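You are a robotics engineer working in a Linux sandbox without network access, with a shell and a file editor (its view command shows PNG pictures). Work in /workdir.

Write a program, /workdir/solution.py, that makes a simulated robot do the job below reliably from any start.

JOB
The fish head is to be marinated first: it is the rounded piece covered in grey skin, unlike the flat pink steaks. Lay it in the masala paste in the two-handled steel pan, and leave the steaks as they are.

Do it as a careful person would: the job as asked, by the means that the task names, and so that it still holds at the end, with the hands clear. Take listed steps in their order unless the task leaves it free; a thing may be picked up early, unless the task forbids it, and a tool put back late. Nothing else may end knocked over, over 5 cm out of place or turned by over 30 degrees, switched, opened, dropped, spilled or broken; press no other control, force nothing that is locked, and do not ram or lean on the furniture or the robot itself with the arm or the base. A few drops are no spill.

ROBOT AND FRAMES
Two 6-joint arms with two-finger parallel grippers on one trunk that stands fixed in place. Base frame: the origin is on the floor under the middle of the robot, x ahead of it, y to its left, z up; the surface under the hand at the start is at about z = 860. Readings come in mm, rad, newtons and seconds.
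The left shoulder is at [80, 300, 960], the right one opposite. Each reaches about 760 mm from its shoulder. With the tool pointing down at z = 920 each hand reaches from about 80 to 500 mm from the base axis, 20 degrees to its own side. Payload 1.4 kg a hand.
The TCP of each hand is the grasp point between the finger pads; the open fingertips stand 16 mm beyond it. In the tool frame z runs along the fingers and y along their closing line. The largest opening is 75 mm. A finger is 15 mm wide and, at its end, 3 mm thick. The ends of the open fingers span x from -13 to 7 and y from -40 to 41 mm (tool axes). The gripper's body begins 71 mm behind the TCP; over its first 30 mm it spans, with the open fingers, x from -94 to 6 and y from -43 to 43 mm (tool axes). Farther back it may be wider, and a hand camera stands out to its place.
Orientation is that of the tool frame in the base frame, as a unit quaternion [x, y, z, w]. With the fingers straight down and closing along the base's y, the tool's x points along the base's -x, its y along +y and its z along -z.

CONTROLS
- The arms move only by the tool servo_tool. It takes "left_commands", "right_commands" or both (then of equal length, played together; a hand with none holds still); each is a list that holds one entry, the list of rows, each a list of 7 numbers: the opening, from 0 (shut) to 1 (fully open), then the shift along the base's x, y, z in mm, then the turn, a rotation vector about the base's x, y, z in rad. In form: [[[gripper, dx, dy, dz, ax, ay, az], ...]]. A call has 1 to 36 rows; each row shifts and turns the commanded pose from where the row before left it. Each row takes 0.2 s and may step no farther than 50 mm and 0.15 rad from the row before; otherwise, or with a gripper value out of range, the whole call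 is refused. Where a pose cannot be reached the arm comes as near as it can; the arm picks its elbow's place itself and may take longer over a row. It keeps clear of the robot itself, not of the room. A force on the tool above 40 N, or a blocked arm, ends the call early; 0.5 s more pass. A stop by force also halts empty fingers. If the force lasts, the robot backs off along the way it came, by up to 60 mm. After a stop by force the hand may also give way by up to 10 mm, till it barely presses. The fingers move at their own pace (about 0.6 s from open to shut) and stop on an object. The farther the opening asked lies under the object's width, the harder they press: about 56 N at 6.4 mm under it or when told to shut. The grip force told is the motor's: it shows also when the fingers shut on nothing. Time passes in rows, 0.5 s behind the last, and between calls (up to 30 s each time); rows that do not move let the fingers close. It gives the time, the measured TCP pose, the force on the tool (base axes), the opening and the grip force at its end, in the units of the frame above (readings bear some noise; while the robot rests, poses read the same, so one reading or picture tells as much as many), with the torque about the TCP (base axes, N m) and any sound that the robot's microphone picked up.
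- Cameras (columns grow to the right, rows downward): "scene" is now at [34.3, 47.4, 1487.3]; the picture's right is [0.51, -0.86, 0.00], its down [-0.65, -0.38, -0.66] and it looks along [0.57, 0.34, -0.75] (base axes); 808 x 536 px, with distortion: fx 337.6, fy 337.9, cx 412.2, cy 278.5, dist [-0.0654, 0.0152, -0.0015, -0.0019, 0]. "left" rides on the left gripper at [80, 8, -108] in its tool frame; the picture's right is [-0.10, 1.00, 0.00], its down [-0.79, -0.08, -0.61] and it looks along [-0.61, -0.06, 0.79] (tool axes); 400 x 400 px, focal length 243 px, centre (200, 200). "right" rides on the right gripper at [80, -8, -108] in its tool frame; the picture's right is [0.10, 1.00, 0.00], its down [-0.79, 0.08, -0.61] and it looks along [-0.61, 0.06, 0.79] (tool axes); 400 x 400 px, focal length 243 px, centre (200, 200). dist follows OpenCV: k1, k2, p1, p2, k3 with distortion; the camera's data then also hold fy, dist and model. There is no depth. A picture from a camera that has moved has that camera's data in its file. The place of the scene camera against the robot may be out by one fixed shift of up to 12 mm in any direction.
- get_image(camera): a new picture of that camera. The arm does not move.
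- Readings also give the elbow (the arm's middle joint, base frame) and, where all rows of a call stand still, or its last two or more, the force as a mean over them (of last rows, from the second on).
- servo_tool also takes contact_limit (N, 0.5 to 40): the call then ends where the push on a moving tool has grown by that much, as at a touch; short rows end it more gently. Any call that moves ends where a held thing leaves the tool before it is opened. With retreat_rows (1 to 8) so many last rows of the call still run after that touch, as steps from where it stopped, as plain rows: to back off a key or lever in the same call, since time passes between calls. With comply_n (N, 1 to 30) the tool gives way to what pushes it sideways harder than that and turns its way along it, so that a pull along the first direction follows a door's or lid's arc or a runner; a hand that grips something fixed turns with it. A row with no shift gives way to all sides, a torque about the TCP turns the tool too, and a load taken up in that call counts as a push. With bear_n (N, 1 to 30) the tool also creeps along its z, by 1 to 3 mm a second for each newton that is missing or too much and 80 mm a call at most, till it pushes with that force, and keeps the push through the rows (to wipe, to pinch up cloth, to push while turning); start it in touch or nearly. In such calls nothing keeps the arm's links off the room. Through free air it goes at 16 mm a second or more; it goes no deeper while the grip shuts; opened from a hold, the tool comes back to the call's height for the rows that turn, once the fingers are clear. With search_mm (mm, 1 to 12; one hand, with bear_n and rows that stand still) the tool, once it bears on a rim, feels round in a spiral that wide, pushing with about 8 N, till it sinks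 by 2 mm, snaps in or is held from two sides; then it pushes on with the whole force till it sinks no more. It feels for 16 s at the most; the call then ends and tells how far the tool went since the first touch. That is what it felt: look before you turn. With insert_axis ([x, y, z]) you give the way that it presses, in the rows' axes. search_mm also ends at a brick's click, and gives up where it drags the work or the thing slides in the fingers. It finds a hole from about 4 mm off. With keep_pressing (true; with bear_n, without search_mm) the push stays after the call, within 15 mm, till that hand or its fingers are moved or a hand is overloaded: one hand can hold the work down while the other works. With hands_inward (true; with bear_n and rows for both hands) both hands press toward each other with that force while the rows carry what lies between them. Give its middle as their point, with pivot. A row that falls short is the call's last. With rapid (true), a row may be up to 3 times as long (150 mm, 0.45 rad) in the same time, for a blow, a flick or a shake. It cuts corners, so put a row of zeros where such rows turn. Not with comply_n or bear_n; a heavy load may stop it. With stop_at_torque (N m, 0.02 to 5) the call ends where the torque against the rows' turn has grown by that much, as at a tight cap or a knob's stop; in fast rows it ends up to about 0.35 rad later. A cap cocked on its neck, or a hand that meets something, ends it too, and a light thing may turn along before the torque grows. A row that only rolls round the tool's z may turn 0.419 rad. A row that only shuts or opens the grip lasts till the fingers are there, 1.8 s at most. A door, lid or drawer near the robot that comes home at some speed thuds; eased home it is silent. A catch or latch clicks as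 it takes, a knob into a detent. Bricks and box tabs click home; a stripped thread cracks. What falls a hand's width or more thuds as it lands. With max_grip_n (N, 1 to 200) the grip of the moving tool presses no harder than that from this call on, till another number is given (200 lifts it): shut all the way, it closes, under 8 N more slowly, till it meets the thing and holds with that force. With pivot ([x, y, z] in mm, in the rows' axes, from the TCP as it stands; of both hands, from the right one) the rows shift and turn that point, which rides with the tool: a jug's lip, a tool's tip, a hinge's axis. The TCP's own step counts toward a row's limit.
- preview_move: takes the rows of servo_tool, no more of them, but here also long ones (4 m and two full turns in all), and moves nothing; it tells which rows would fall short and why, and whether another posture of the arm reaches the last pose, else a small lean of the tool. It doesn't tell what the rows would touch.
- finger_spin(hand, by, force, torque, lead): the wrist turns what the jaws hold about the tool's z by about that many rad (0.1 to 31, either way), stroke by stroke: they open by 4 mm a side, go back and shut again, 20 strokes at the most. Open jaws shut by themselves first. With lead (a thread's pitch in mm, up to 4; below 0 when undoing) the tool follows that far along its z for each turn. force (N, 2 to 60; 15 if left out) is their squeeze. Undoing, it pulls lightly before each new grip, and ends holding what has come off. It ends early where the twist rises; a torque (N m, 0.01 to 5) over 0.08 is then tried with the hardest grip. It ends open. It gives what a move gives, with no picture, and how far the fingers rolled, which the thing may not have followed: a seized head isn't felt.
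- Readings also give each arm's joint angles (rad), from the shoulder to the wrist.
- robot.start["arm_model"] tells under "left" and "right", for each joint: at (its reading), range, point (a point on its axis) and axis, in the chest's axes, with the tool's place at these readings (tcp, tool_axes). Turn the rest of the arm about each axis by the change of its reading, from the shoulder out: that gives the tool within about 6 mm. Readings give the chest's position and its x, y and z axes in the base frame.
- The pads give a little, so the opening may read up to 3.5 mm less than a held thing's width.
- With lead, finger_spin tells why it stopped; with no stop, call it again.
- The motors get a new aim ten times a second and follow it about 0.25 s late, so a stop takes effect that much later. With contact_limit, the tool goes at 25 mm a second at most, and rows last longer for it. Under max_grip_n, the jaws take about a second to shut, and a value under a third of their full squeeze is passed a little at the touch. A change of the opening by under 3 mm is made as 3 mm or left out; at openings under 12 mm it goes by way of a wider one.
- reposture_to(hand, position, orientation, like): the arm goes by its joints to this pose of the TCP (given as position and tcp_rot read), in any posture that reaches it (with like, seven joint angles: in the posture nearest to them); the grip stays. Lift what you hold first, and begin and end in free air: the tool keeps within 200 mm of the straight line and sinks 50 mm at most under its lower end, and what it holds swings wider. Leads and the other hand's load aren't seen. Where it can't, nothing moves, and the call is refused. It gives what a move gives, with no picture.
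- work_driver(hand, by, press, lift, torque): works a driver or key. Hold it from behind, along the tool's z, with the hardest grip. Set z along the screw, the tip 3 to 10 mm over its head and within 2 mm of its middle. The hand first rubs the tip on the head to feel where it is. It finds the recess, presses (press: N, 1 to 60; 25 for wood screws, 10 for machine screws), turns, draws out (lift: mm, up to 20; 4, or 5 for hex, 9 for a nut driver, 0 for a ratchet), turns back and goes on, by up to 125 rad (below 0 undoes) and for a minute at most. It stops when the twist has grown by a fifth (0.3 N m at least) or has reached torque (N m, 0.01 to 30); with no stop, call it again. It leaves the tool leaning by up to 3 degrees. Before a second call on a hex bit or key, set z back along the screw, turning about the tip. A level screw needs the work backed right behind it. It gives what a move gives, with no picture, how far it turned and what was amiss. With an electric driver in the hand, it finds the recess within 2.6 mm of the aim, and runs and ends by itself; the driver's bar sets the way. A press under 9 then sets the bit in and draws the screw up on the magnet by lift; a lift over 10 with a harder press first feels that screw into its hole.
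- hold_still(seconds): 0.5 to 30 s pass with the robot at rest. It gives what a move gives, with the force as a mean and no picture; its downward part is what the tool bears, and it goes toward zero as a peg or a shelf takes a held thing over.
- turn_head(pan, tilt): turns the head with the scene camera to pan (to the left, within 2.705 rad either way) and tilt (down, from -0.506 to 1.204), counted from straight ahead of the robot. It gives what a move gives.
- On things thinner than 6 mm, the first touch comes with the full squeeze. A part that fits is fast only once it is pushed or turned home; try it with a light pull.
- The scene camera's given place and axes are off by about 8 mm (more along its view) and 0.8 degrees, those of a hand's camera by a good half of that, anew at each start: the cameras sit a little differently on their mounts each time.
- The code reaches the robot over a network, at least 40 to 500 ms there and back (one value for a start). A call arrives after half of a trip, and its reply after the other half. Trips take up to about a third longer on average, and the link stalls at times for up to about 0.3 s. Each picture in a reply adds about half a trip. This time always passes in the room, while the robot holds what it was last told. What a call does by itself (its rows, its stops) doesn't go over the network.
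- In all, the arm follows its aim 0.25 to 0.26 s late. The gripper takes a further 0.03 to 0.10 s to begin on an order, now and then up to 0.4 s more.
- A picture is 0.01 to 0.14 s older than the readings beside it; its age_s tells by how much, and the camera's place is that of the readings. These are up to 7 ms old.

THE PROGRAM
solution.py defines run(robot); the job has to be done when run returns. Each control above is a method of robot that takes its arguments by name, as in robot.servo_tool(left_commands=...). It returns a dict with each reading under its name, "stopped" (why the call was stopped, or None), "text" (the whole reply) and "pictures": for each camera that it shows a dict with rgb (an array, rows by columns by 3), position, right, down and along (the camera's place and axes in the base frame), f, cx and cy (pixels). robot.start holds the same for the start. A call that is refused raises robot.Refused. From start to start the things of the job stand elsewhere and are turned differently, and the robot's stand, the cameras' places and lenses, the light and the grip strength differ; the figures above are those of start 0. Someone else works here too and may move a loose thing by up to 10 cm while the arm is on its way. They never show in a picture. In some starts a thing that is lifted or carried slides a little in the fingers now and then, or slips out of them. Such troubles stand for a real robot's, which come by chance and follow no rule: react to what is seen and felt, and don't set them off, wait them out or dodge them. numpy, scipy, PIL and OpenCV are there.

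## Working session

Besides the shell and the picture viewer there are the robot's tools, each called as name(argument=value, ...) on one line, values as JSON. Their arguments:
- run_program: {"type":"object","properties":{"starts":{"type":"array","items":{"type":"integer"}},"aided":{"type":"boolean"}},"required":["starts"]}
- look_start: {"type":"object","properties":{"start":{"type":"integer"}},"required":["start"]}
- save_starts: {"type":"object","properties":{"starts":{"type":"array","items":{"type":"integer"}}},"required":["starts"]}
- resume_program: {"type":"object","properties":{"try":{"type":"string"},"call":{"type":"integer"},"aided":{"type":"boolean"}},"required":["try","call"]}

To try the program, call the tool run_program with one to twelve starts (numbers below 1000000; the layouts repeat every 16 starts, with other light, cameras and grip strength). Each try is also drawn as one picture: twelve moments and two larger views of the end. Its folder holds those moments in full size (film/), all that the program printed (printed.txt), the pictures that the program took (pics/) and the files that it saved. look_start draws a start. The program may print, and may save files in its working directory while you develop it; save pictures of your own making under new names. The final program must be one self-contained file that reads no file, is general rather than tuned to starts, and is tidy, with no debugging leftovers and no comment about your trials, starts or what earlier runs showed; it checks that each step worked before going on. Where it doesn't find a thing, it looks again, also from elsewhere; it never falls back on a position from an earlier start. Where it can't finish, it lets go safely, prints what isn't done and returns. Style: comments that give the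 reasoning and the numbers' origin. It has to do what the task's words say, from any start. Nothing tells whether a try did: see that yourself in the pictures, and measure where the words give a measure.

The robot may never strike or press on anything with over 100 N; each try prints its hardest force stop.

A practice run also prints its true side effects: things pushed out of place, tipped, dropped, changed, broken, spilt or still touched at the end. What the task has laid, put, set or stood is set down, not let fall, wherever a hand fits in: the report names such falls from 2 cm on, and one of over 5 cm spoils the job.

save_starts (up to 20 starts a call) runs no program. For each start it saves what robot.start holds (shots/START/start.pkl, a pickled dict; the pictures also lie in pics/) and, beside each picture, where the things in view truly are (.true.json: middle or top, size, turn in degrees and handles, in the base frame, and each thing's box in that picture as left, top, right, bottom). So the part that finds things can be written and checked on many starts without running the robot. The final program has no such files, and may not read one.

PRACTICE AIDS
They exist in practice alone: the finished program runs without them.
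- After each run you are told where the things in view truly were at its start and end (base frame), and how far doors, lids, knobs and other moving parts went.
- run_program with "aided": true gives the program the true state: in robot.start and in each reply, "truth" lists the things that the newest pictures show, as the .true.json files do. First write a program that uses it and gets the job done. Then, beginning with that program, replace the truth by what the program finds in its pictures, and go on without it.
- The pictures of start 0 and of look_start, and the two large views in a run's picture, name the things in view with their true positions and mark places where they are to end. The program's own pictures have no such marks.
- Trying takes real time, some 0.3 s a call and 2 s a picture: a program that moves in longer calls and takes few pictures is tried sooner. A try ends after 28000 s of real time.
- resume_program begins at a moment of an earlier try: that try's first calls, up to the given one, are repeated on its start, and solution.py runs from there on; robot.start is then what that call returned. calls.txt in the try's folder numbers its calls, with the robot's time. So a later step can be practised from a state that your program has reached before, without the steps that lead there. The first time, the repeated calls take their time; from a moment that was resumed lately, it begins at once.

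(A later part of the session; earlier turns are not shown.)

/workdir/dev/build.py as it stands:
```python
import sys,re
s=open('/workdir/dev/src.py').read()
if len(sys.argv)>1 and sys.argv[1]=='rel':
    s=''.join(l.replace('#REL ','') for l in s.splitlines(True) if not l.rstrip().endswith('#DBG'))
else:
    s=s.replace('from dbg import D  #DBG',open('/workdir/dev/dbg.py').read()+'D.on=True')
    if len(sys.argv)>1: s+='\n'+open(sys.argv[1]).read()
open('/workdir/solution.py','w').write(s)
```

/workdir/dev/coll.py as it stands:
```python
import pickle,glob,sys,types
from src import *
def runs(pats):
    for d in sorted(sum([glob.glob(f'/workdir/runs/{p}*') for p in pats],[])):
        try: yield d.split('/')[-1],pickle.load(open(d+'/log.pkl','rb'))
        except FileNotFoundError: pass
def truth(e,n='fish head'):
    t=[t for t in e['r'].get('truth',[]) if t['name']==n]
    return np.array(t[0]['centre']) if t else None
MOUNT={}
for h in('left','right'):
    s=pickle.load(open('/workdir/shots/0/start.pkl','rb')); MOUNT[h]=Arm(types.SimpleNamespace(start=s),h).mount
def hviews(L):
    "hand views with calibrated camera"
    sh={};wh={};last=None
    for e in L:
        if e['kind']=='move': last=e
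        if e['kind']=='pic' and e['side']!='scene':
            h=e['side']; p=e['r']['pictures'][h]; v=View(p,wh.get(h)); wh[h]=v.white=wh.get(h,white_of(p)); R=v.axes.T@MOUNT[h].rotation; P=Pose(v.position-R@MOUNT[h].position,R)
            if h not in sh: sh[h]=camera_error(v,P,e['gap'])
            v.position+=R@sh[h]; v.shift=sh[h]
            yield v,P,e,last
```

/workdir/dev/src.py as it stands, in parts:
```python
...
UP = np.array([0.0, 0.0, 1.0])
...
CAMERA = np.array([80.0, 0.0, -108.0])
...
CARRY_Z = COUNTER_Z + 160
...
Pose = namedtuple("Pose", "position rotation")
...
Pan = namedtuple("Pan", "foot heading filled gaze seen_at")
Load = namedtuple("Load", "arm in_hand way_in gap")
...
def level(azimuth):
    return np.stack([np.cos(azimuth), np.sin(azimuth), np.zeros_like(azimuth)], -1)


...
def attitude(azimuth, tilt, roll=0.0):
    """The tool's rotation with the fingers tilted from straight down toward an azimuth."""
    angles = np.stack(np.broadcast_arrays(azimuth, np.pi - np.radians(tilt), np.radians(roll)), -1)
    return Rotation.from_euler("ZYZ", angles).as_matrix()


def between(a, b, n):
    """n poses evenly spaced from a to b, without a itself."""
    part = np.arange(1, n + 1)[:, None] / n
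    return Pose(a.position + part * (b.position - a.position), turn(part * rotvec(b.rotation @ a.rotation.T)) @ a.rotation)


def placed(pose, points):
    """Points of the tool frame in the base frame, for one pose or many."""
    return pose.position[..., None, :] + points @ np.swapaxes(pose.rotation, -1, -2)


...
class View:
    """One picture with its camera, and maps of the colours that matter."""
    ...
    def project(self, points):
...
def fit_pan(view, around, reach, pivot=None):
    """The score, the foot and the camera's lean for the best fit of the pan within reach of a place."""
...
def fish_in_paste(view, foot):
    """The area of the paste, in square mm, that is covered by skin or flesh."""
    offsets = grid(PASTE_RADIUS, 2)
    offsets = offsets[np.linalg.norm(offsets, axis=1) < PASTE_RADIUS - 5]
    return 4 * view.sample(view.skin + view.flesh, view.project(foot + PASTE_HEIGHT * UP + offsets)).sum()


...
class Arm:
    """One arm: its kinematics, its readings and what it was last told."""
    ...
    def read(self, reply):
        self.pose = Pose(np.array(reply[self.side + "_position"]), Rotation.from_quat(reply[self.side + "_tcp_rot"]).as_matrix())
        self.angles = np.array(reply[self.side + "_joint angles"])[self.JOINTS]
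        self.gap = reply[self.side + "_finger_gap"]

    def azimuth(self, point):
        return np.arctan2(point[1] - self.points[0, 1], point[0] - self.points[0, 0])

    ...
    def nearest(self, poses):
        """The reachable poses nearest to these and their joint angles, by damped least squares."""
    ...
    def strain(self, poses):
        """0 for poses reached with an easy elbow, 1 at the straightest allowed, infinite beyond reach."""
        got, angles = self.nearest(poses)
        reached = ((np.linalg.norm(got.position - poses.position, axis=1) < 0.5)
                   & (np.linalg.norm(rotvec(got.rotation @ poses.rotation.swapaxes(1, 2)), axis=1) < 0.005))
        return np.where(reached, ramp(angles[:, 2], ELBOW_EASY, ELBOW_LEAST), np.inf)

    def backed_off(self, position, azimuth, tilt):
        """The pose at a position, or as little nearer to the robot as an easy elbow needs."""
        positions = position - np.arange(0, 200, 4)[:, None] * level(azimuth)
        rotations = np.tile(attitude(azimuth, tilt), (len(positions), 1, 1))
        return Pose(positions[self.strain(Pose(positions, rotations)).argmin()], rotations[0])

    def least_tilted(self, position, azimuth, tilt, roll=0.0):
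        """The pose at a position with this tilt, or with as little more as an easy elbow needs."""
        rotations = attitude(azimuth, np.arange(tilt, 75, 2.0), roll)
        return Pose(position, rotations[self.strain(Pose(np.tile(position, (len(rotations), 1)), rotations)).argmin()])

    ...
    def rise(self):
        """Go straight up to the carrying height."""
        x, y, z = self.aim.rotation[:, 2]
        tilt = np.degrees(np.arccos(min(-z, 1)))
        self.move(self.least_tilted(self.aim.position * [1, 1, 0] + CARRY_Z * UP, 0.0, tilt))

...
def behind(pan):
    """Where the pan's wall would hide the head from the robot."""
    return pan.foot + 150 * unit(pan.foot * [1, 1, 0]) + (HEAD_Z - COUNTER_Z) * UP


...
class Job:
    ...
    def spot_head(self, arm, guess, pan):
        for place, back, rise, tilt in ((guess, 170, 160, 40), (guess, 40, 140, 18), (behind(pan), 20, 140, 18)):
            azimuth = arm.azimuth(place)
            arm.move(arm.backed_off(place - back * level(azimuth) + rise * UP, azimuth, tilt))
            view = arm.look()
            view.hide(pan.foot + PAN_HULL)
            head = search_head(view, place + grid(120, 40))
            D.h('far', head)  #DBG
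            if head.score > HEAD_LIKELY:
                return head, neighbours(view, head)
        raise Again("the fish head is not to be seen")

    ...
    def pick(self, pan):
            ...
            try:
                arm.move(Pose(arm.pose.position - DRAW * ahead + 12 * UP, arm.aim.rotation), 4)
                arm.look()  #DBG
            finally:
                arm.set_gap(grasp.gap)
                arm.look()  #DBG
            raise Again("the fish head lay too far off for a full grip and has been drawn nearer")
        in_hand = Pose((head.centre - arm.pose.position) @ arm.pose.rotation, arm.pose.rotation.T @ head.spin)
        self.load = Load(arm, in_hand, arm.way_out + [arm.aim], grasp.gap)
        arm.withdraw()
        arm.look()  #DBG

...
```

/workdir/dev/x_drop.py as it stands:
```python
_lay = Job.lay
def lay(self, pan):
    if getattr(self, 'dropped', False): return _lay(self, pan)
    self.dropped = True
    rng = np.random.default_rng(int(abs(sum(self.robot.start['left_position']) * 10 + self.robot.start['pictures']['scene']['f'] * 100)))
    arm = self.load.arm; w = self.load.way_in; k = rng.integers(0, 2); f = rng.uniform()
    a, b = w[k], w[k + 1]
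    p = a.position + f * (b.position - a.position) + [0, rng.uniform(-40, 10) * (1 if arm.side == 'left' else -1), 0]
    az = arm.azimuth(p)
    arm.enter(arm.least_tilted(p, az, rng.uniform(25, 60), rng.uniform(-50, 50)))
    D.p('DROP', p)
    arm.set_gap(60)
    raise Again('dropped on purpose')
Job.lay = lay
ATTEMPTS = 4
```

```bash
cd /workdir; cat dev/x_side.py; cat dev/ov.py; cat dev/sumr.py; cat dev/mm.py; cat dev/data.py; ls shots | head -3; ls shots/0
```

```text
def run(robot):
    j=Job(robot)
    for arm in j.arms:
        arm.move(Pose(arm.aim.position * [1, 1, 0] + (CARRY_Z - 20) * UP, arm.aim.rotation)); arm.move(arm.home)
    robot.turn_head(pan=0.,tilt=0.85); j.scene()
    for arm,s in zip(j.arms,(1,-1)):
        arm.move(Pose(np.array([480,s*150,1150.]),attitude(-s*.4,70,0)))
        arm.move(Pose(np.array([430,-s*30,1200.]),attitude(-s*1.1,88,-s*55)))
        j.scene(); D.keep('pose',tuple(arm.pose))
        arm.move(Pose(np.array([430,-s*30,1200.]),attitude(-s*1.1,88,s*45)))
        j.scene(); D.keep('pose',tuple(arm.pose))
        arm.move(Pose(np.array([480,s*150,1150.]),attitude(-s*.4,70,0)))
        arm.move(arm.home)
    D.save()
from coll import *
import os,warnings
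# overlay of the logged fits (after the drop, if any): ov.py dir...
tiles=[]; N=int(os.environ.get('N',6)); W=int(os.environ.get('W',150)); SKIP=int(os.environ.get('SKIP',0))
for d,L in runs(sys.argv[1:]):
    T=open(f'../runs/{d}/log.txt').read().split('\n'); pics=[e for e in L if e['kind']=='pic']
    first=min(int(l.split()[1]) for l in T[[i for i,l in enumerate(T) if l.startswith("DROP")][0]:] if l.startswith(" pic")) if any(l.startswith("DROP") for l in T) else 0
    F=[e for e in L if e['kind']=='fit' and e['n']>=first and e['name']!='head'][SKIP:][:N]
    for f in F:
        e=pics[f['n']]; p=list(e['r']['pictures'].values())[0]; v=View(p); sc,H,R=f['v']
        if 'cam' in e: v.position,v.axes=e['cam']
        k=v.focal[0]/np.linalg.norm(H-v.position); w=W*k; c=v.project(H); s=300/w
        M=np.array([[s,0,150-s*c[0]],[0,s,150-s*c[1]]]); im=cv2.warpAffine(p['rgb'],M,(300,300),flags=cv2.INTER_CUBIC); im=np.clip(im*(200/np.percentile(im,97)),0,255).astype(np.uint8)
        cv2.polylines(im,[((head_outline(v,H,R)-c)*s+150).round().astype(np.int32)],True,(0,255,0),1)
        if e['side']!='scene': im=im[::-1,::-1]
        im=im[...,::-1].copy(); cv2.putText(im,f"{d[9:]}:{f['n']} {f['name']} {sc:.2f}",(3,14),0,0.5,(0,255,255),1); tiles.append(im)
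    while len(tiles)%N: tiles.append(np.zeros((300,300,3),np.uint8))
cv2.imwrite('../view/m.png',np.vstack([np.hstack(tiles[i:i+N]) for i in range(0,len(tiles),N)]))
import sys,glob,re,pickle,numpy as np
for d in sorted(sum([glob.glob(f'/workdir/runs/{p}*') for p in sys.argv[1:]],[])):
    try: T=open(d+'/log.txt').read().split('\n')
    except FileNotFoundError: print(d.split('/')[-1],open(d+'/printed.txt').read()[-200:]); continue
    f=lambda k:[l[len(k):].strip() for l in T if l.startswith(k)]
    g=f('grasp'); mv=[l for l in T if l.startswith(' mv')]
    ez=[abs(float(re.search(r'err \[(.*?)\]',l).group(1).split()[2])) for l in mv]; el=[float(re.search(r' el (\S+)',l).group(1)) for l in mv]
    gp=[l.split('gap ')[1].split()[0] for l in mv]; held=[x for x in gp if float(x)<50]
    print(d.split('/')[-1],'sc',*[x.split()[0] for x in f('scene head')],'far',*[x.split()[0]+x[x.index('['):x.index(']')+1] for x in f('far')],'near',*[x.split()[0] for x in f('near')],'|',re.sub(r'\.00','',g[-1]) if g else '')
    print('     miss',*f('miss'),'ez %.0f el %.2f'%(max(ez),min(el)),'gaps',*(held[:2]+held[-1:]),'there',min(f('pan there'),default=''),'hp',*[x.split()[0] for x in f('hand pan')],'cov',*[x.split()[-1] for x in f('scene pan')],'MOVED' if any('MOVED' in l for l in T) else '',' / '.join(l[:90] for l in open(d+'/printed.txt').read().split('\n') if l and not l.startswith('Done')))
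import sys,pickle,numpy as np,cv2
sys.path.insert(0,'/workdir/dev')
from data import proj
# usage: mm.py 3,4,5 dirs...   (scene pictures are cropped round the head, or round x,y given as env C)
import os
idx=[int(i) for i in sys.argv[1].split(',')]; o=[]
for d in sys.argv[2:]:
    L=[e for e in pickle.load(open(d+'/log.pkl','rb')) if e['kind']=='pic']; row=[]
    for i in idx:
        im=np.zeros((400,400,3),np.uint8)
        if i<len(L):
            p=list(L[i]['r']['pictures'].values())[0]; im=p['rgb'][::-1,::-1,::-1]
            if L[i]['side']=='scene':
                t=[t['centre'] for t in L[i]['r'].get('truth',[]) if t['name']=='fish head']
                c=proj(p,t[0] if t else [550,0,880]); w=160 if t else 300
                im=cv2.resize(cv2.getRectSubPix(p['rgb'][...,::-1].copy(),(w,w),tuple(map(float,c))),(400,400),interpolation=cv2.INTER_CUBIC)
        row.append(im)
    o.append(np.hstack(row))
im=np.vstack(o); s=min(1,1900/im.shape[1])
cv2.imwrite('/workdir/view/m.png',cv2.resize(im,None,fx=s,fy=s,interpolation=cv2.INTER_AREA))
import pickle,json,glob,numpy as np,cv2
def shots():
    for i in sorted(int(p.split('/')[-1]) for p in glob.glob('/workdir/shots/*')):
        s=pickle.load(open(f'/workdir/shots/{i}/start.pkl','rb'))
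        T={t['name']:t for t in json.load(open(f'/workdir/shots/{i}/pics/000_scene.true.json'))['things']}
        yield i,s,T
def proj(p,X):
    d=np.asarray(X,float)-p['position']; z=d@p['along']; x=d@p['right']/z; y=d@p['down']/z
    if 'dist' in p:
        k1,k2,p1,p2,k3=p['dist']; r=x*x+y*y; g=1+r*(k1+r*(k2+r*k3)); x,y=x*g+2*p1*x*y+p2*(r+2*x*x),y*g+p1*(r+2*y*y)+2*p2*x*y
    return np.stack([p['cx']+p['f']*x,p['cy']+p.get('fy',p['f'])*y],-1)
def hands(tags='abcd',pat=('006','007')):
    for d in sorted(sum([glob.glob(f'/workdir/runs/{p}_*') for p in pat],[])):
        L=pickle.load(open(d+'/log.pkl','rb')); o=[]
        for r in L:
            if r.get('tag') and r['tag'] in list(tags):
                h,p=list(r['pictures'].items())[0]; t=[t for t in r['truth'] if t['name']=='fish head']
                if t: o.append((r['tag'],h,p,np.array(t[0]['centre']),r['last']))
        yield d.split('/')[-1],L,o
def balance(rgb):
    im=rgb.astype(np.float32); L=im.mean(2); ok=im.max(2)<250
    w=im[ok&(L>np.percentile(L[ok],85))].mean(0); return im/w*w.mean()
def patch(p,im,H,half=60,s=1.):
    a=H-p['position']; a=a/np.linalg.norm(a); r=np.cross(a,[0,0,1.]); r/=np.linalg.norm(r); d=np.cross(a,r)
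    g=np.arange(-half,half+1e-6,1/s); uv=proj(p,H+g[None,:,None]*r+g[:,None,None]*d).astype(np.float32)
    return cv2.remap(im,uv,None,cv2.INTER_CUBIC)
0
1
10
pics
start.pkl
```

```bash
cd /workdir; python dev/mm.py 26,29,31,32 runs/021_start221; cat dev/coll.py
```

```text
import pickle,glob,sys,types
from src import *
def runs(pats):
    for d in sorted(sum([glob.glob(f'/workdir/runs/{p}*') for p in pats],[])):
        try: yield d.split('/')[-1],pickle.load(open(d+'/log.pkl','rb'))
        except FileNotFoundError: pass
def truth(e,n='fish head'):
    t=[t for t in e['r'].get('truth',[]) if t['name']==n]
    return np.array(t[0]['centre']) if t else None
MOUNT={}
for h in('left','right'):
    s=pickle.load(open('/workdir/shots/0/start.pkl','rb')); MOUNT[h]=Arm(types.SimpleNamespace(start=s),h).mount
def hviews(L):
    "hand views with calibrated camera"
    sh={};wh={};last=None
    for e in L:
        if e['kind']=='move': last=e
        if e['kind']=='pic' and e['side']!='scene':
            h=e['side']; p=e['r']['pictures'][h]; v=View(p,wh.get(h)); wh[h]=v.white=wh.get(h,white_of(p)); R=v.axes.T@MOUNT[h].rotation; P=Pose(v.position-R@MOUNT[h].position,R)
            if h not in sh: sh[h]=camera_error(v,P,e['gap'])
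            v.position+=R@sh[h]; v.shift=sh[h]
            yield v,P,e,last
```

View /workdir/view/m.png

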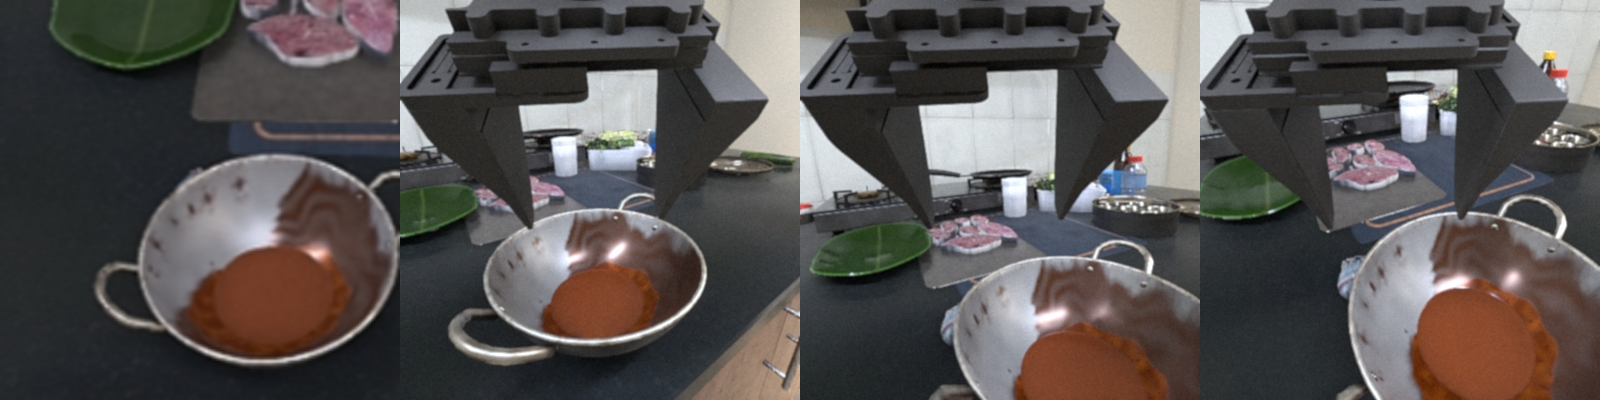

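```bash
cd /workdir/dev; cat > t33.py <<'E'
from coll import *
s=pickle.load(open('/workdir/shots/0/start.pkl','rb')); 
A={h:Arm(types.SimpleNamespace(start=s),h) for h in ('left','right')}
def tl(R): return np.degrees(np.arccos(-R[2,2]))
for h,p,yaw,t in [('left',(698,56,885),-10,58),('left',(735,112,890),-5,60),('left',(745,108,890),0,60),('left',(700,150,885),0,52),('right',(700,-148,885),0,52),('left',(575,120,882),45,32),('left',(633,80,887),35,46),('left',(698,56,885),15,58)]:
    a=A[h]; p=np.array(p,float); az=a.azimuth(p)+np.radians(yaw); P=Pose(p,attitude(az,t))
    U=a.least_tilted(p*[1,1,0]+CARRY_Z*UP,az,t); B=a.backed_off(p*[1,1,0]+CARRY_Z*UP,az,t)
    print(h,p,'el0 %.2f'%a.nearest(between(P,P,1))[1][0,2],'tilt up %.0f'%tl(U.rotation),a.nearest(between(P,U,5))[1][:,2].round(2),'| backed',(B.position-p).round(),a.nearest(between(P,B,5))[1][:,2].round(2))
for h,f in [('left',(452,64)),('left',(440,8)),('right',(440,-60)),('left',(480,60))]:
  a=A[h]; pan=Pan(np.array([*f,860.]),0,0,0,0); b=behind(pan)
  for yaw,back,rise,t in [(45,130,140,42),(45,100,140,45),(55,130,140,45),(60,130,140,50)]:
    az=a.azimuth(b)-np.sign(a.points[0,1])*np.radians(yaw); p=b-back*level(az)+rise*UP; Q=a.backed_off(p,az,t)
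    print(h,f,yaw,p.round(),Q.position.round(),'cam',placed(Q,CAMERA[None]).round(),a.nearest(between(Q,Q,1))[1].round(2),a.strain(between(Q,Q,1)))
E
python t33.py
```

```text
left [698.  56. 885.] el0 0.84 tilt up 70 [0.87 0.89 0.89 0.89 0.87] | backed [-38.  23. 135.] [0.87 0.88 0.88 0.85 0.8 ]
left [735. 112. 890.] el0 0.69 tilt up 74 [0.76 0.81 0.83 0.85 0.85] | backed [-49.  18. 130.] [0.77 0.82 0.84 0.84 0.82]
left [745. 108. 890.] el0 0.58 tilt up 74 [0.58 0.65 0.69 0.71 0.72] | backed [-58.  16. 130.] [0.63 0.72 0.78 0.8  0.8 ]
left [700. 150. 885.] el0 0.92 tilt up 62 [0.93 0.92 0.91 0.88 0.84] | backed [-43.  10. 135.] [0.94 0.94 0.92 0.88 0.82]
right [ 700. -148.  885.] el0 0.91 tilt up 62 [0.92 0.92 0.9  0.87 0.83] | backed [-43. -10. 135.] [0.93 0.93 0.92 0.88 0.82]
left [575. 120. 882.] el0 0.90 tilt up 50 [0.92 0.92 0.91 0.88 0.85] | backed [-108.  -52.  138.] [0.95 0.96 0.94 0.88 0.79]
left [633.  80. 887.] el0 0.81 tilt up 60 [0.84 0.85 0.85 0.83 0.81] | backed [-85. -21. 133.] [0.87 0.89 0.89 0.87 0.81]
left [698.  56. 885.] el0 0.79 tilt up 70 [0.83 0.85 0.85 0.84 0.82] | backed [-48.   5. 135.] [0.84 0.86 0.85 0.83 0.78]
left (452, 64) 45 [ 549.  204. 1017.] [ 549.  204. 1017.] cam [[ 497.  325. 1044.]] [[ 0.05  0.71  0.79  1.26  0.93 -0.99]] [0.]
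left (452, 64) 45 [ 561.  177. 1017.] [ 559.  181. 1017.] cam [[ 507.  303. 1037.]] [[ 0.09  0.72  0.79  1.19  0.9  -0.92]] [0.]
left (452, 64) 55 [ 571.  212. 1017.] [ 571.  212. 1017.] cam [[ 540.  341. 1037.]] [[-0.01  0.84  0.58  1.5   0.79 -1.28]] [inf]
left (452, 64) 60 [ 582.  214. 1017.] [ 582.  214. 1017.] cam [[ 562.  346. 1025.]] [[-0.04  0.87  0.58  1.5   0.68 -1.38]] [inf]
left (440, 8) 45 [ 553.  135. 1017.] [ 533.  205. 1017.] cam [[ 496.  331. 1044.]] [[ 0.04  0.71  0.78  1.37  0.89 -1.14]] [0.]
left (440, 8) 45 [ 562.  107. 1017.] [ 543.  172. 1017.] cam [[ 505.  299. 1037.]] [[ 0.1   0.72  0.78  1.28  0.86 -1.05]] [0.]
left (440, 8) 55 [ 576.  140. 1017.] [ 576.  140. 1017.] cam [[ 561.  272. 1037.]] [[ 0.11  0.85  0.58  1.5   0.78 -1.3 ]] [inf]
left (440, 8) 60 [ 587.  141. 1017.] [ 587.  141. 1017.] cam [[ 584.  275. 1025.]] [[ 0.08  0.88  0.58  1.5   0.67 -1.41]] [inf]
right (440, -60) 45 [ 539. -200. 1017.] [ 539. -200. 1017.] cam [[ 489. -322. 1044.]] [[ 0.06  0.65  0.88  1.23  0.92 -0.99]] [0.]
right (440, -60) 45 [ 550. -173. 1017.] [ 550. -173. 1017.] cam [[ 500. -296. 1037.]] [[ 0.1   0.67  0.87  1.15  0.9  -0.92]] [0.]
right (440, -60) 55 [ 561. -207. 1017.] [ 561. -207. 1017.] cam [[ 532. -337. 1037.]] [[ 0.01  0.84  0.58  1.5   0.8  -1.27]] [inf]
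right (440, -60) 60 [ 572. -209. 1017.] [ 572. -209. 1017.] cam [[ 554. -342. 1025.]] [[-0.02  0.87  0.58  1.5   0.69 -1.37]] [inf]
left (480, 60) 45 [ 577.  198. 1017.] [ 531.  300. 1017.] cam [[ 478.  421. 1044.]] [[-0.16  0.7   0.78  1.43  0.87 -1.24]] [0.]
left (480, 60) 45 [ 589.  170. 1017.] [ 550.  258. 1017.] cam [[ 496.  380. 1037.]] [[-0.08  0.72  0.78  1.32  0.84 -1.12]] [0.]
left (480, 60) 55 [ 598.  205. 1017.] [ 598.  205. 1017.] cam [[ 566.  334. 1037.]] [[-0.01  0.85  0.58  1.5   0.77 -1.31]] [inf]
left (480, 60) 60 [ 609.  207. 1017.] [ 609.  207. 1017.] cam [[ 589.  340. 1025.]] [[-0.04  0.88  0.58  1.5   0.66 -1.42]] [inf]
```

```bash
cd /workdir/dev; cp src.py src_v4.py; python - <<'E'
s=open('src.py').read()
def rep(a,b):
    global s
    assert s.count(a)==1,a
    s=s.replace(a,b)
rep('''        for place, back, rise, tilt in ((guess, 170, 160, 40), (guess, 40, 140, 18), (behind(pan), 20, 140, 18)):
            azimuth = arm.azimuth(place)
''','''        inward = -np.sign(arm.home.position[1])
        for place, yaw, back, rise, tilt in ((guess, 0, 170, 160, 40), (guess, 0, 40, 140, 18), (behind(pan), 42, 120, 140, 46)):
            azimuth = arm.azimuth(place) + inward * np.radians(yaw)
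''')
rep('''        self.load = Load(arm, in_hand, arm.way_out + [arm.aim], grasp.gap)
''','''        above = arm.backed_off(arm.aim.position * [1, 1, 0] + CARRY_Z * UP, grasp.azimuth, min(grasp.tilt + 18, 60))
        arm.way_out[1:] = [above]
        self.load = Load(arm, in_hand, arm.way_out + [arm.aim], grasp.gap)
''')
rep('''        x, y, z = self.aim.rotation[:, 2]
        tilt = np.degrees(np.arccos(min(-z, 1)))
''','''        tilt = np.degrees(np.arccos(min(-self.aim.rotation[2, 2], 1)))
''')
open('src.py','w').write(s)
E
python build.py x_drop.py
```

```text
(no output)
```

run_program(starts=[201,222,221,209], aided=true)

```text
start 201: the program ran to its end; ended at 168 s after 76 calls; force stops 0; side effects: none; picture: runs/022_start201/film.png
truly, at the start (base frame, mm): fish head middle [707.0, 55.0, 877.0]; kadai top [440.0, 8.0, 864.0], turned -175.0 degrees; mustard cup middle [652.0, -351.0, 885.0], turned -90.0 degrees; garam masala cup middle [635.0, -458.0, 885.0], turned -90.0 degrees; kadai pan middle [440.0, 8.0, 907.0], turned -175.0 degrees; round spice box middle [674.0, -409.0, 890.0], turned -90.0 degrees; coriander cup middle [713.0, -361.0, 885.0], turned -90.0 degrees; top counter unit drawer middle [521.0, 585.0, 736.0], slid to 0.0 (shut 0.0, open 475.0); black pepper cup middle [696.0, -467.0, 884.0], turned -90.0 degrees; turmeric cup middle [735.0, -419.0, 885.0], turned -90.0 degrees; semolina plate middle [715.0, 480.0, 873.0], turned -90.0 degrees; spice spoon middle [737.0, -431.0, 907.0], turned -110.0 degrees; bag of flour middle [511.0, 134.0, 568.0], turned -90.0 degrees; blue work mat middle [784.0, -133.0, 861.0], turned -90.0 degrees; second counter unit drawer middle [521.0, 585.0, 591.0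], slid to 0.0 (shut 0.0, open 475.0); green leaf platter middle [822.0, 186.0, 874.0], turned -90.0 degrees
truly, at the end (base frame, mm): fish head middle [432.0, 20.0, 880.0]; kadai top [440.0, 8.0, 864.0], turned -175.0 degrees; cumin cup middle [613.0, -399.0, 885.0], turned -90.0 degrees; kadai pan middle [440.0, 8.0, 907.0], turned -175.0 degrees; mustard cup middle [652.0, -351.0, 885.0], turned -90.0 degrees; garam masala cup middle [635.0, -458.0, 885.0], turned -90.0 degrees; chilli cup middle [674.0, -409.0, 885.0], turned -90.0 degrees; round spice box middle [674.0, -409.0, 890.0], turned -90.0 degrees; coriander cup middle [713.0, -361.0, 885.0], turned -90.0 degrees; top counter unit drawer middle [521.0, 585.0, 736.0], slid to 0.0 (shut 0.0, open 475.0); black pepper cup middle [696.0, -467.0, 884.0], turned -90.0 degrees
truly, parts that move: top counter unit drawer slides from 0 (shut) to 475 (open) mm: 0 at the start, 0 to 0 on the way, 0 at the end; second counter unit drawer slides from 0 (shut) to 475 (open) mm: 0 at the start, 0 to 0 on the way, 0 at the end; left stove knob turns from 0 (shut) to 170 (open) degrees: 0 at the start, 0 to 0 on the way, 0 at the end; right stove knob turns from 0 (shut) to 170 (open) degrees: 0 at the start, 0 to 0 on the way, 0 at the end
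Looking again: dropped on purpose.
Done: the fish head lies in the paste.

start 222: the program ran to its end; ended at 245 s after 93 calls; force stops 0; side effects: none; picture: runs/022_start222/film.png
truly, at the start (base frame, mm): fish head middle [707.0, 55.0, 877.0]; kadai top [448.0, 36.0, 864.0], turned 179.0 degrees; kadai pan middle [448.0, 36.0, 907.0], turned 179.0 degrees; cumin cup middle [613.0, -399.0, 885.0], turned -90.0 degrees; top counter unit drawer middle [521.0, 585.0, 736.0], slid to 0.0 (shut 0.0, open 475.0); mustard cup middle [652.0, -351.0, 885.0], turned -90.0 degrees; garam masala cup middle [635.0, -458.0, 885.0], turned -90.0 degrees; semolina plate middle [715.0, 480.0, 873.0], turned -90.0 degrees; chilli cup middle [674.0, -409.0, 885.0], turned -90.0 degrees; bag of flour middle [511.0, 134.0, 568.0], turned -90.0 degrees; round spice box middle [674.0, -409.0, 890.0], turned -90.0 degrees; coriander cup middle [713.0, -361.0, 885.0], turned -90.0 degrees; black pepper cup middle [696.0, -467.0, 884.0], turned -90.0 degrees; second counter unit drawer middle [521.0, 585.0, 591.0], slid to 0.0 (shut 0.0, open 475.0); green leaf platter middle [822.0, 186.0, 874.0], turned -90.0 degrees; turmeric cup middle [735.0, -419.0, 885.0], turned -90.0 degrees
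truly, at the end (base frame, mm): fish head middle [697.0, 63.0, 890.0]; kadai top [434.0, 46.0, 864.0], turned 158.0 degrees; kadai pan middle [434.0, 46.0, 907.0], turned 158.0 degrees; cumin cup middle [613.0, -399.0, 885.0], turned -90.0 degrees; mustard cup middle [652.0, -351.0, 885.0], turned -90.0 degrees; garam masala cup middle [635.0, -458.0, 885.0], turned -90.0 degrees; chilli cup middle [674.0, -409.0, 885.0], turned -90.0 degrees; round spice box middle [674.0, -409.0, 890.0], turned -90.0 degrees; coriander cup middle [713.0, -361.0, 885.0], turned -90.0 degrees; black pepper cup middle [696.0, -467.0, 884.0], turned -90.0 degrees; top counter unit drawer middle [521.0, 585.0, 736.0], slid to 0.0 (shut 0.0, open 475.0)
truly, parts that move: top counter unit drawer slides from 0 (shut) to 475 (open) mm: 0 at the start, 0 to 0 on the way, 0 at the end; second counter unit drawer slides from 0 (shut) to 475 (open) mm: 0 at the start, 0 to 0 on the way, 0 at the end; left stove knob turns from 0 (shut) to 170 (open) degrees: 0 at the start, 0 to 0 on the way, 0 at the end
Looking again: dropped on purpose.
Looking again: the fish head is not to be seen.
Looking again: the fish head is not to be seen.
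Looking again: the fish head is not to be seen.
Not done: the fish head is not laid in the paste, as the fish head is not to be seen.

start 221: the program ran to its end; ended at 231 s after 110 calls; force stops 0; side effects: none; picture: runs/022_start221/film.png
truly, at the start (base frame, mm): fish head middle [757.0, 105.0, 877.0]; kadai top [452.0, 64.0, 864.0], turned 22.0 degrees; kadai pan middle [452.0, 64.0, 907.0], turned 22.0 degrees; cumin cup middle [663.0, -349.0, 885.0], turned -90.0 degrees; mustard cup middle [702.0, -301.0, 885.0], turned -90.0 degrees; chilli cup middle [724.0, -359.0, 885.0], turned -90.0 degrees; round spice box middle [724.0, -359.0, 890.0], turned -90.0 degrees; coriander cup middle [763.0, -311.0, 885.0], turned -90.0 degrees; black pepper cup middle [746.0, -417.0, 884.0], turned -90.0 degrees; bag of flour middle [561.0, 184.0, 568.0], turned -90.0 degrees; turmeric cup middle [785.0, -369.0, 885.0], turned -90.0 degrees; spice spoon middle [787.0, -381.0, 907.0], turned -110.0 degrees; top counter unit drawer middle [571.0, 635.0, 736.0], slid to 0.0 (shut 0.0, open 475.0); spice box lid middle [676.0, -601.0, 874.0], turned -90.0 degrees; semolina plate middle [765.0, 530.0, 873.0], turned -90.0 degrees
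truly, at the end (base frame, mm): fish head middle [455.0, 61.0, 878.0]; kadai top [452.0, 64.0, 864.0], turned 22.0 degrees; kadai pan middle [452.0, 64.0, 907.0], turned 22.0 degrees; cumin cup middle [663.0, -349.0, 885.0], turned -90.0 degrees; garam masala cup middle [685.0, -408.0, 885.0], turned -90.0 degrees; mustard cup middle [702.0, -301.0, 885.0], turned -90.0 degrees; chilli cup middle [724.0, -359.0, 885.0], turned -90.0 degrees
truly, parts that move: top counter unit drawer slides from 0 (shut) to 475 (open) mm: 0 at the start, 0 to 0 on the way, 0 at the end; left stove knob turns from 0 (shut) to 170 (open) degrees: 0 at the start, 0 to 0 on the way, 0 at the end; right stove knob turns from 0 (shut) to 170 (open) degrees: 0 at the start, 0 to 0 on the way, 0 at the end; left counter cupboard door turns from 0 (shut) to 108 (open) degrees: 0 at the start, 0 to 0 on the way, 0 at the end
Looking again: the fish head lay too far off for a full grip and has been drawn nearer.
Looking again: dropped on purpose.
Done: the fish head lies in the paste.

start 209: the program ran to its end; ended at 223 s after 95 calls; force stops 0; side effects: none; picture: runs/022_start209/film.png
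truly, at the start (base frame, mm): fish head middle [707.0, -145.0, 877.0]; kadai top [384.0, -183.0, 864.0], turned 3.0 degrees; kadai pan middle [384.0, -183.0, 907.0], turned 3.0 degrees; top counter unit drawer middle [521.0, 385.0, 736.0], slid to 0.0 (shut 0.0, open 475.0); large fish steak middle [748.0, -203.0, 871.0]; blue work mat middle [784.0, -333.0, 861.0], turned -90.0 degrees; large fish steak middle [789.0, -275.0, 872.0]; steel chopping board middle [787.0, -200.0, 862.0], turned -90.0 degrees; semolina plate middle [715.0, 280.0, 873.0], turned -90.0 degrees; medium fish steak middle [822.0, -220.0, 871.0]; second counter unit drawer middle [521.0, 385.0, 591.0], slid to 0.0 (shut 0.0, open 475.0); small fish steak middle [806.0, -145.0, 873.0]; round spice box middle [674.0, -609.0, 890.0], turned -90.0 degrees; teaspoon middle [690.0, 485.0, 867.0], turned -5.0 degrees; garam masala cup middle [635.0, -658.0, 885.0], turned -90.0 degrees; turmeric cup middle [735.0, -619.0, 885.0], turned -90.0 degrees
truly, at the end (base frame, mm): fish head middle [516.0, -179.0, 884.0]; kadai top [384.0, -183.0, 864.0], turned 3.0 degrees; kadai pan middle [384.0, -183.0, 907.0], turned 3.0 degrees; top counter unit drawer middle [521.0, 385.0, 736.0], slid to 0.0 (shut 0.0, open 475.0); cumin cup middle [613.0, -599.0, 885.0], turned -90.0 degrees; mustard cup middle [652.0, -551.0, 885.0], turned -90.0 degrees; semolina plate middle [715.0, 280.0, 873.0], turned -90.0 degrees
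truly, parts that move: top counter unit drawer slides from 0 (shut) to 475 (open) mm: 0 at the start, 0 to 0 on the way, 0 at the end; second counter unit drawer slides from 0 (shut) to 475 (open) mm: 0 at the start, 0 to 0 on the way, 0 at the end; left stove knob turns from 0 (shut) to 170 (open) degrees: 0 at the start, 0 to 0 on the way, 0 at the end; right stove knob turns from 0 (shut) to 170 (open) degrees: 0 at the start, 0 to 0 on the way, 0 at the end
Looking again: dropped on purpose.
Looking again: the fish head is not to be seen.
Looking again: the fish head is not to be seen.
Looking again: the fish head is not to be seen.
Not done: the fish head is not laid in the paste, as the fish head is not to be seen.
```

```bash
cd /workdir; cat runs/022_start222/log.txt | cut -c1-170 | sed -n '28,100p'; echo ------; sed -n '/DROP/,$p' runs/022_start209/log.txt | cut -c1-170 | head -32
```

```text
grasp left 4.11 weak 0.00 yaw -15 tilt 58 short 5.00 h 7.00 gap 68 room 9.34 clear 37 strain 0.14
 mv l 40 [666 83 942] err [0.2 4.2 5.9] el 0.83 gap 75 F [1.5 0.8 1.6]  
 pic 7 left [707 55 877] [448 36 907]
shown 1.00
near 0.77 [705 53 882] spin -4.14 up 1
grasp left 4.09 weak 0.00 yaw -15 tilt 58 short 5.00 h 7.00 gap 68 room 9.40 clear 37 strain 0.17
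 mv l 45 [666 83 942] err [0.0 4.0 5.4] el 0.83 gap 68 F [-3.0 0.9 0.7]  
 mv l 47 [684 68 914] err [1.7 4.4 8.0] el 0.92 gap 68 F [0.1 0.5 0.7]  
 mv l 49 [701 57 889] err [0.7 2.4 7.0] el 0.77 gap 68 F [-8.7 3.2 -0.2]  
 pic 8 left [707 55 877] [448 36 907]
shown 1.00
near 0.58 [705 46 885] spin -38 up 1
head 0.58 [703 48 885] spin -21 up 1
 mv l 51 [699 51 886] err [0.8 2.2 7.2] el 0.74 gap 68 F [-5.1 1.9 0.7]  
 mv l 53 [699 50 885] err [1.2 1.8 7.1] el 0.74 gap 68 F [-9.0 2.5 -1.3]  
miss [-0.6 -0.2 -0.4]
 pic 9 left [707 55 877] [448 36 907]
 mv l 57 [699 50 885] err [3.4 1.5 6.1] el 0.73 gap 36 F [-1.4 0.9 -0.1]  
 pic 10 left [707 53 878] [448 36 907]
 mv l 61 [663 76 1020] err [-2.0 -0.5 -17.3] el 0.83 gap 36 F [6.4 -2.7 0.1]  
 mv l 64 [546 113 1040] err [1.1 0.3 -10.1] el 1.01 gap 36 F [6.3 -1.9 1.3]  
 pic 11 left [548 115 1014] [448 36 907]
 mv l 67 [694 52 904] err [2.6 4.1 15.5] el 0.79 gap 36 F [-8.1 1.9 0.6]  
DROP [694 52 904]
 mv l 70 [694 52 904] err [3.0 4.8 16.5] el 0.79 gap 60 F [-8.0 3.4 -0.6]  
 mv l 74 [546 113 1040] err [1.7 -0.7 -8.3] el 1.00 gap 60 F [-1.2 0.9 -2.5]  
 mv l 78 [300 330 1020] err [2.6 -2.2 -0.2] el 1.81 gap 60 F [3.2 -1.2 1.6]  
 mv r 79 [300 -330 1020] err [-1.1 -0.5 -1.0] el 1.81 gap 75 F [-0.1 -0.3 -0.5]  
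 pic 12 scene [697 63 890] [434 46 907] MOVED kadai pan [-14.0 10.0 0.0]
lean [1.6 1.1]
scene pan 0.96 [428 60 873] cover 597
 pic 13 scene [697 63 890] [434 46 907] MOVED kadai pan [-14.0 10.0 0.0]
scene head 0.55 [746 90 864] spin 101 up 0
 pic 14 scene [697 63 890] [434 46 907] MOVED kadai pan [-14.0 10.0 0.0]
scene head 0.58 [738 88 864] spin 102 up 0
 pic 15 scene [697 63 890] [434 46 907] MOVED kadai pan [-14.0 10.0 0.0]
scene head 0.50 [876 -593 890] spin -108 up 1
 mv l 101 [300 330 1020] err [1.1 -2.7 -0.6] el 1.81 gap 75 F [1.9 0.5 0.9]  
 mv l 104 [361 109 1020] err [-0.9 1.5 1.4] el 1.69 gap 75 F [-1.4 3.5 -1.2]  
 pic 16 left [697 63 890] [434 46 907] MOVED kadai pan [-14.0 10.0 0.0]
lean [0.5 -0.1]
hand pan 0.89 [434 44 863] was [437 61 860]
 pic 17 scene [697 63 890] [434 46 907] MOVED kadai pan [-14.0 10.0 0.0]
pan there 0.79
 mv l 110 [428 134 1040] err [-2.0 1.3 0.9] el 1.64 gap 75 F [-3.5 1.9 -2.6]  
 pic 18 left [697 63 890] [434 46 907] MOVED kadai pan [-14.0 10.0 0.0]
far 0.58 [540 149 884] spin -176 up 1
 mv l 117 [466 117 1020] err [-0.2 -0.4 4.7] el 0.80 gap 75 F [-5.9 2.7 -4.2]  
 pic 19 left [697 63 890] [434 46 907] MOVED kadai pan [-14.0 10.0 0.0]
far 0.57 [510 161 882] spin -174 up 1
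 mv l 125 [536 169 1020] err [0.4 -1.5 2.2] el 1.03 gap 75 F [-5.9 -0.1 -3.4]  
 pic 20 left [697 63 890] [434 46 907] MOVED kadai pan [-14.0 10.0 0.0]
far 0.54 [729 -28.8 876] spin 110 up -1
 mv l 133 [300 330 1020] err [1.8 -0.9 1.6] el 1.81 gap 75 F [2.7 0.0 1.8]  
 mv r 134 [300 -330 1020] err [-0.8 -0.5 -0.5] el 1.81 gap 75 F [0.8 0.5 0.3]  
 pic 21 scene [697 63 890] [434 46 907] MOVED kadai pan [-14.0 10.0 0.0]
lean [-0.3 1.4]
scene pan 0.96 [428 60 872] cover 675
 pic 22 scene [697 63 890] [434 46 907] MOVED kadai pan [-14.0 10.0 0.0]
scene head 0.49 [838 -410 885] spin -117 up 1
 pic 23 scene [697 63 890] [434 46 907] MOVED kadai pan [-14.0 10.0 0.0]
scene head 0.52 [833 -366 885] spin 66 up 1
 pic 24 scene [697 63 890] [434 46 907] MOVED kadai pan [-14.0 10.0 0.0]
scene head 0.51 [876 -594 889] spin -109 up 1
 mv l 155 [300 330 1020] err [1.0 -0.7 1.0] el 1.81 gap 75 F [1.2 0.4 1.2]  
 mv l 158 [361 109 1020] err [-2.9 3.2 -2.1] el 1.72 gap 75 F [-1.7 1.7 -1.3]  
 pic 25 left [697 63 890] [434 46 907] MOVED kadai pan [-14.0 10.0 0.0]
lean [-0.3 0.1]
hand pan 0.87 [434 43 863] was [437 61 860]
 pic 26 scene [697 63 890] [434 46 907] MOVED kadai pan [-14.0 10.0 0.0]
pan there 0.78
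 mv l 164 [428 134 1040] err [-4.6 -0.2 -2.6] el 1.67 gap 75 F [-3.8 0.4 -2.0]  
 pic 27 left [697 63 890] [434 46 907] MOVED kadai pan [-14.0 10.0 0.0]
------
DROP [557 -148 1038]
 mv r 66 [557 -148 1038] err [0.0 -1.7 -0.1] el 0.84 gap 60 F [0.2 0.1 0.6]  
 mv l 67 [300 330 1020] err [1.4 0.6 -1.1] el 1.80 gap 75 F [1.0 -0.3 0.7]  
 mv r 69 [541 -176 1042] err [3.1 2.0 -6.3] el 1.15 gap 60 F [4.9 2.2 2.4]  
 mv r 72 [300 -330 1020] err [4.1 2.8 0.7] el 1.80 gap 60 F [3.1 0.6 2.0]  
 pic 12 scene [516 -179 884] [384 -183 907]
lean [-0.7 1.6]
scene pan 1.00 [386 -180 876] cover 0.00
 pic 13 scene [516 -179 884] [384 -183 907]
scene head 0.47 [870 -601 875] spin 66 up 1
 pic 14 scene [516 -179 884] [384 -183 907]
scene head 0.50 [782 616 882] spin -164 up 1
 pic 15 scene [516 -179 884] [384 -183 907]
scene head 0.44 [870 -601 867] spin 65 up 1
 mv r 93 [300 -330 1020] err [2.6 2.6 0.2] el 1.81 gap 75 F [1.5 -0.2 1.6]  
 mv r 95 [311 -214 1020] err [-0.1 2.7 -0.7] el 1.97 gap 75 F [2.1 -0.7 1.4]  
 pic 16 right [516 -179 884] [384 -183 907]
lean [0.3 -0.0]
hand pan 0.93 [385 -176 865] was [397 -185 860]
 pic 17 scene [516 -179 884] [384 -183 907]
pan there 0.81
 mv r 101 [352 -261 1042] err [0.7 2.0 -1.6] el 1.98 gap 75 F [0.9 1.3 0.1]  
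 pic 18 right [516 -179 884] [384 -183 907]
far 0.53 [476 -307 889] spin 153 up 1
 mv r 107 [481 -244 1022] err [-1.2 0.8 -1.8] el 1.01 gap 75 F [-4.7 0.0 -3.0]  
 pic 19 right [516 -179 884] [384 -183 907]
far 0.45 [616 -329 888] spin 107 up 1
 mv r 114 [443 -329 1022] err [3.2 1.0 -3.9] el 1.60 gap 75 F [2.7 -1.1 0.7]  
 pic 20 right [516 -179 884] [384 -183 907]
far 0.45 [530 -164 872] spin 129 up 0
 mv l 119 [300 330 1020] err [1.4 0.6 -1.3] el 1.81 gap 75 F [0.5 -0.4 0.0]  
 mv r 122 [300 -330 1020] err [5.7 0.2 0.4] el 1.80 gap 75 F [2.3 -0.7 1.0]  
```

```bash
cd /workdir; python dev/mm.py 12,18,19,20 runs/022_start222 runs/022_start209
```

```text
(no output)
```

View /workdir/view/m.png

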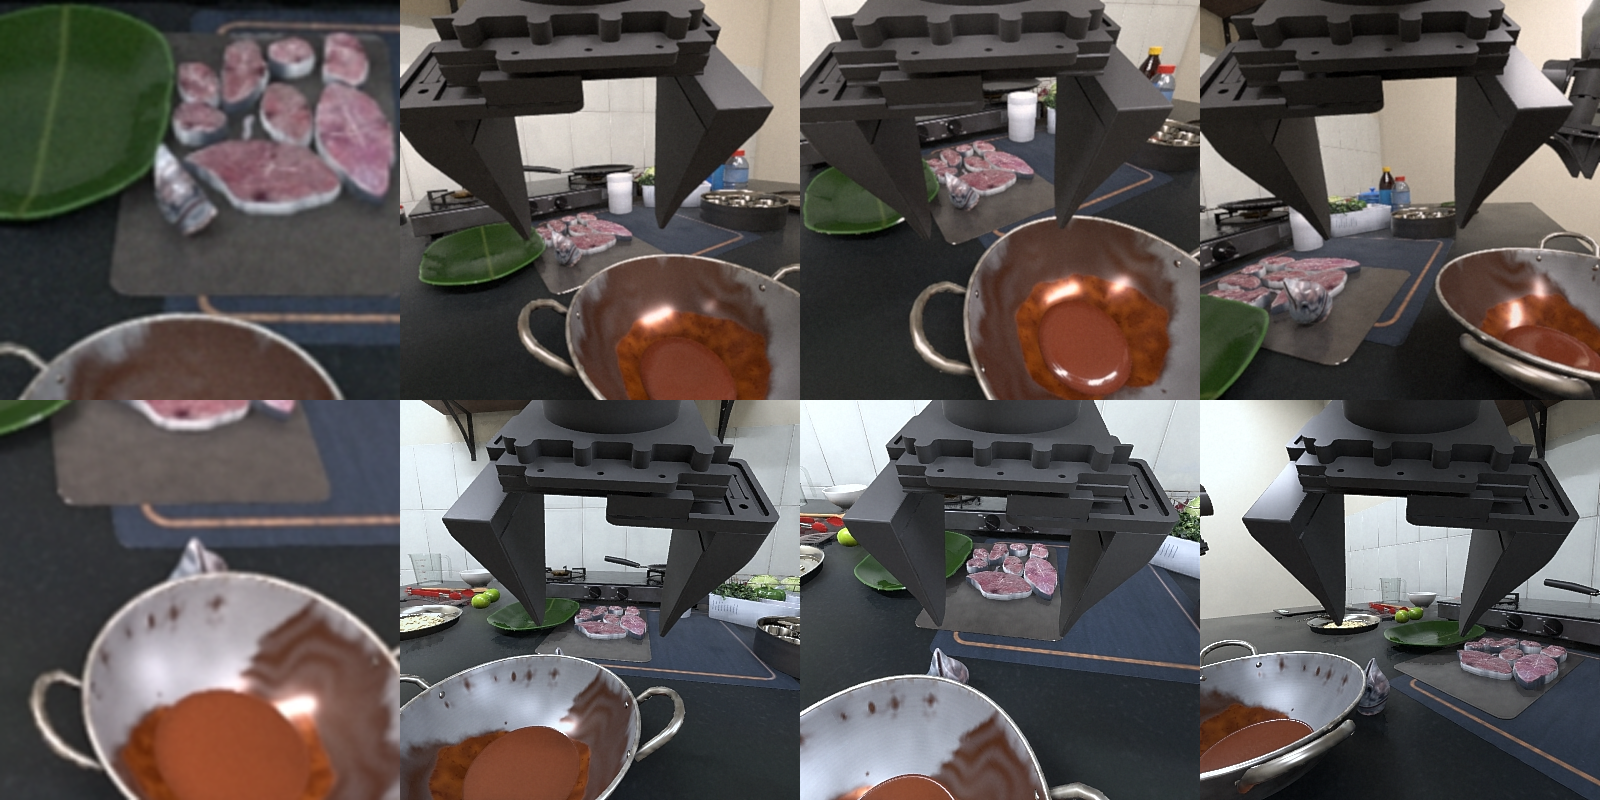

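```bash
cd /workdir/dev; cat > t34.py <<'E'
from coll import *
tiles=[]
for d,ix in [('022_start222',(0,12)),('021_start201',(0,25,32))]:
  for _,L in runs([d]):
    P=[e for e in L if e['kind']=='pic']
    for i in ix:
        p=P[i]['r']['pictures']['scene']; v=View(p); sc,f,_=fit_pan(v,np.array([550,0,860.]),600)
        c=v.project(f+9*UP); M=np.array([[4,0,200-4*c[0]],[0,4,200-4*c[1]]])
        a=cv2.warpAffine(p['rgb'][...,::-1],M,(400,400),flags=cv2.INTER_CUBIC)
        b=cv2.warpAffine((np.dstack([v.skin,v.paste,v.flesh])*255).astype(np.uint8),M,(400,400))
        tiles.append(np.vstack([a,b])); print(d,i,fish_in_paste(v,f))
cv2.imwrite('../view/m.png',np.hstack(tiles)[::1,::1])
E
python t34.py; grep -h "scene pan" ../runs/01[0-9]*/log.txt ../runs/02*/log.txt | awk '{print $NF}' | sort -n | awk '{printf "%s ", int($1)}' | tr ' ' '\n' | uniq -c | awk '{printf "%s:%s ", $2,$1}'
```

```text
022_start222 0 0.0
022_start222 12 597.31415
021_start201 0 0.04752765
021_start201 25 547.3799
021_start201 32 2883.2275
0:118 1:2 3:3 546:1 547:1 597:1 661:1 675:1 688:1 835:1 848:2 849:1 853:1 856:2 857:2 861:9 862:2 865:4 866:2 867:5 868:2 869:6 871:3 872:8 876:4 878:4 879:6 880:2 885:1 886:4 887:2 2547:1 2567:1 2568:1 2573:1 2618:1 2623:1 2654:1 2659:1 2669:1 2677:1 2678:1 2696:1 2730:1 2735:1 2756:1 2778:1 2780:1 2803:1 2837:1 2868:1 2873:1 2883:1 2892:1 2923:1 2946:1 2965:1 2978:1 2991:1 3016:1 3023:1 3024:1 3081:1 3210:1 3218:1 3318:1 3461:1 
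```

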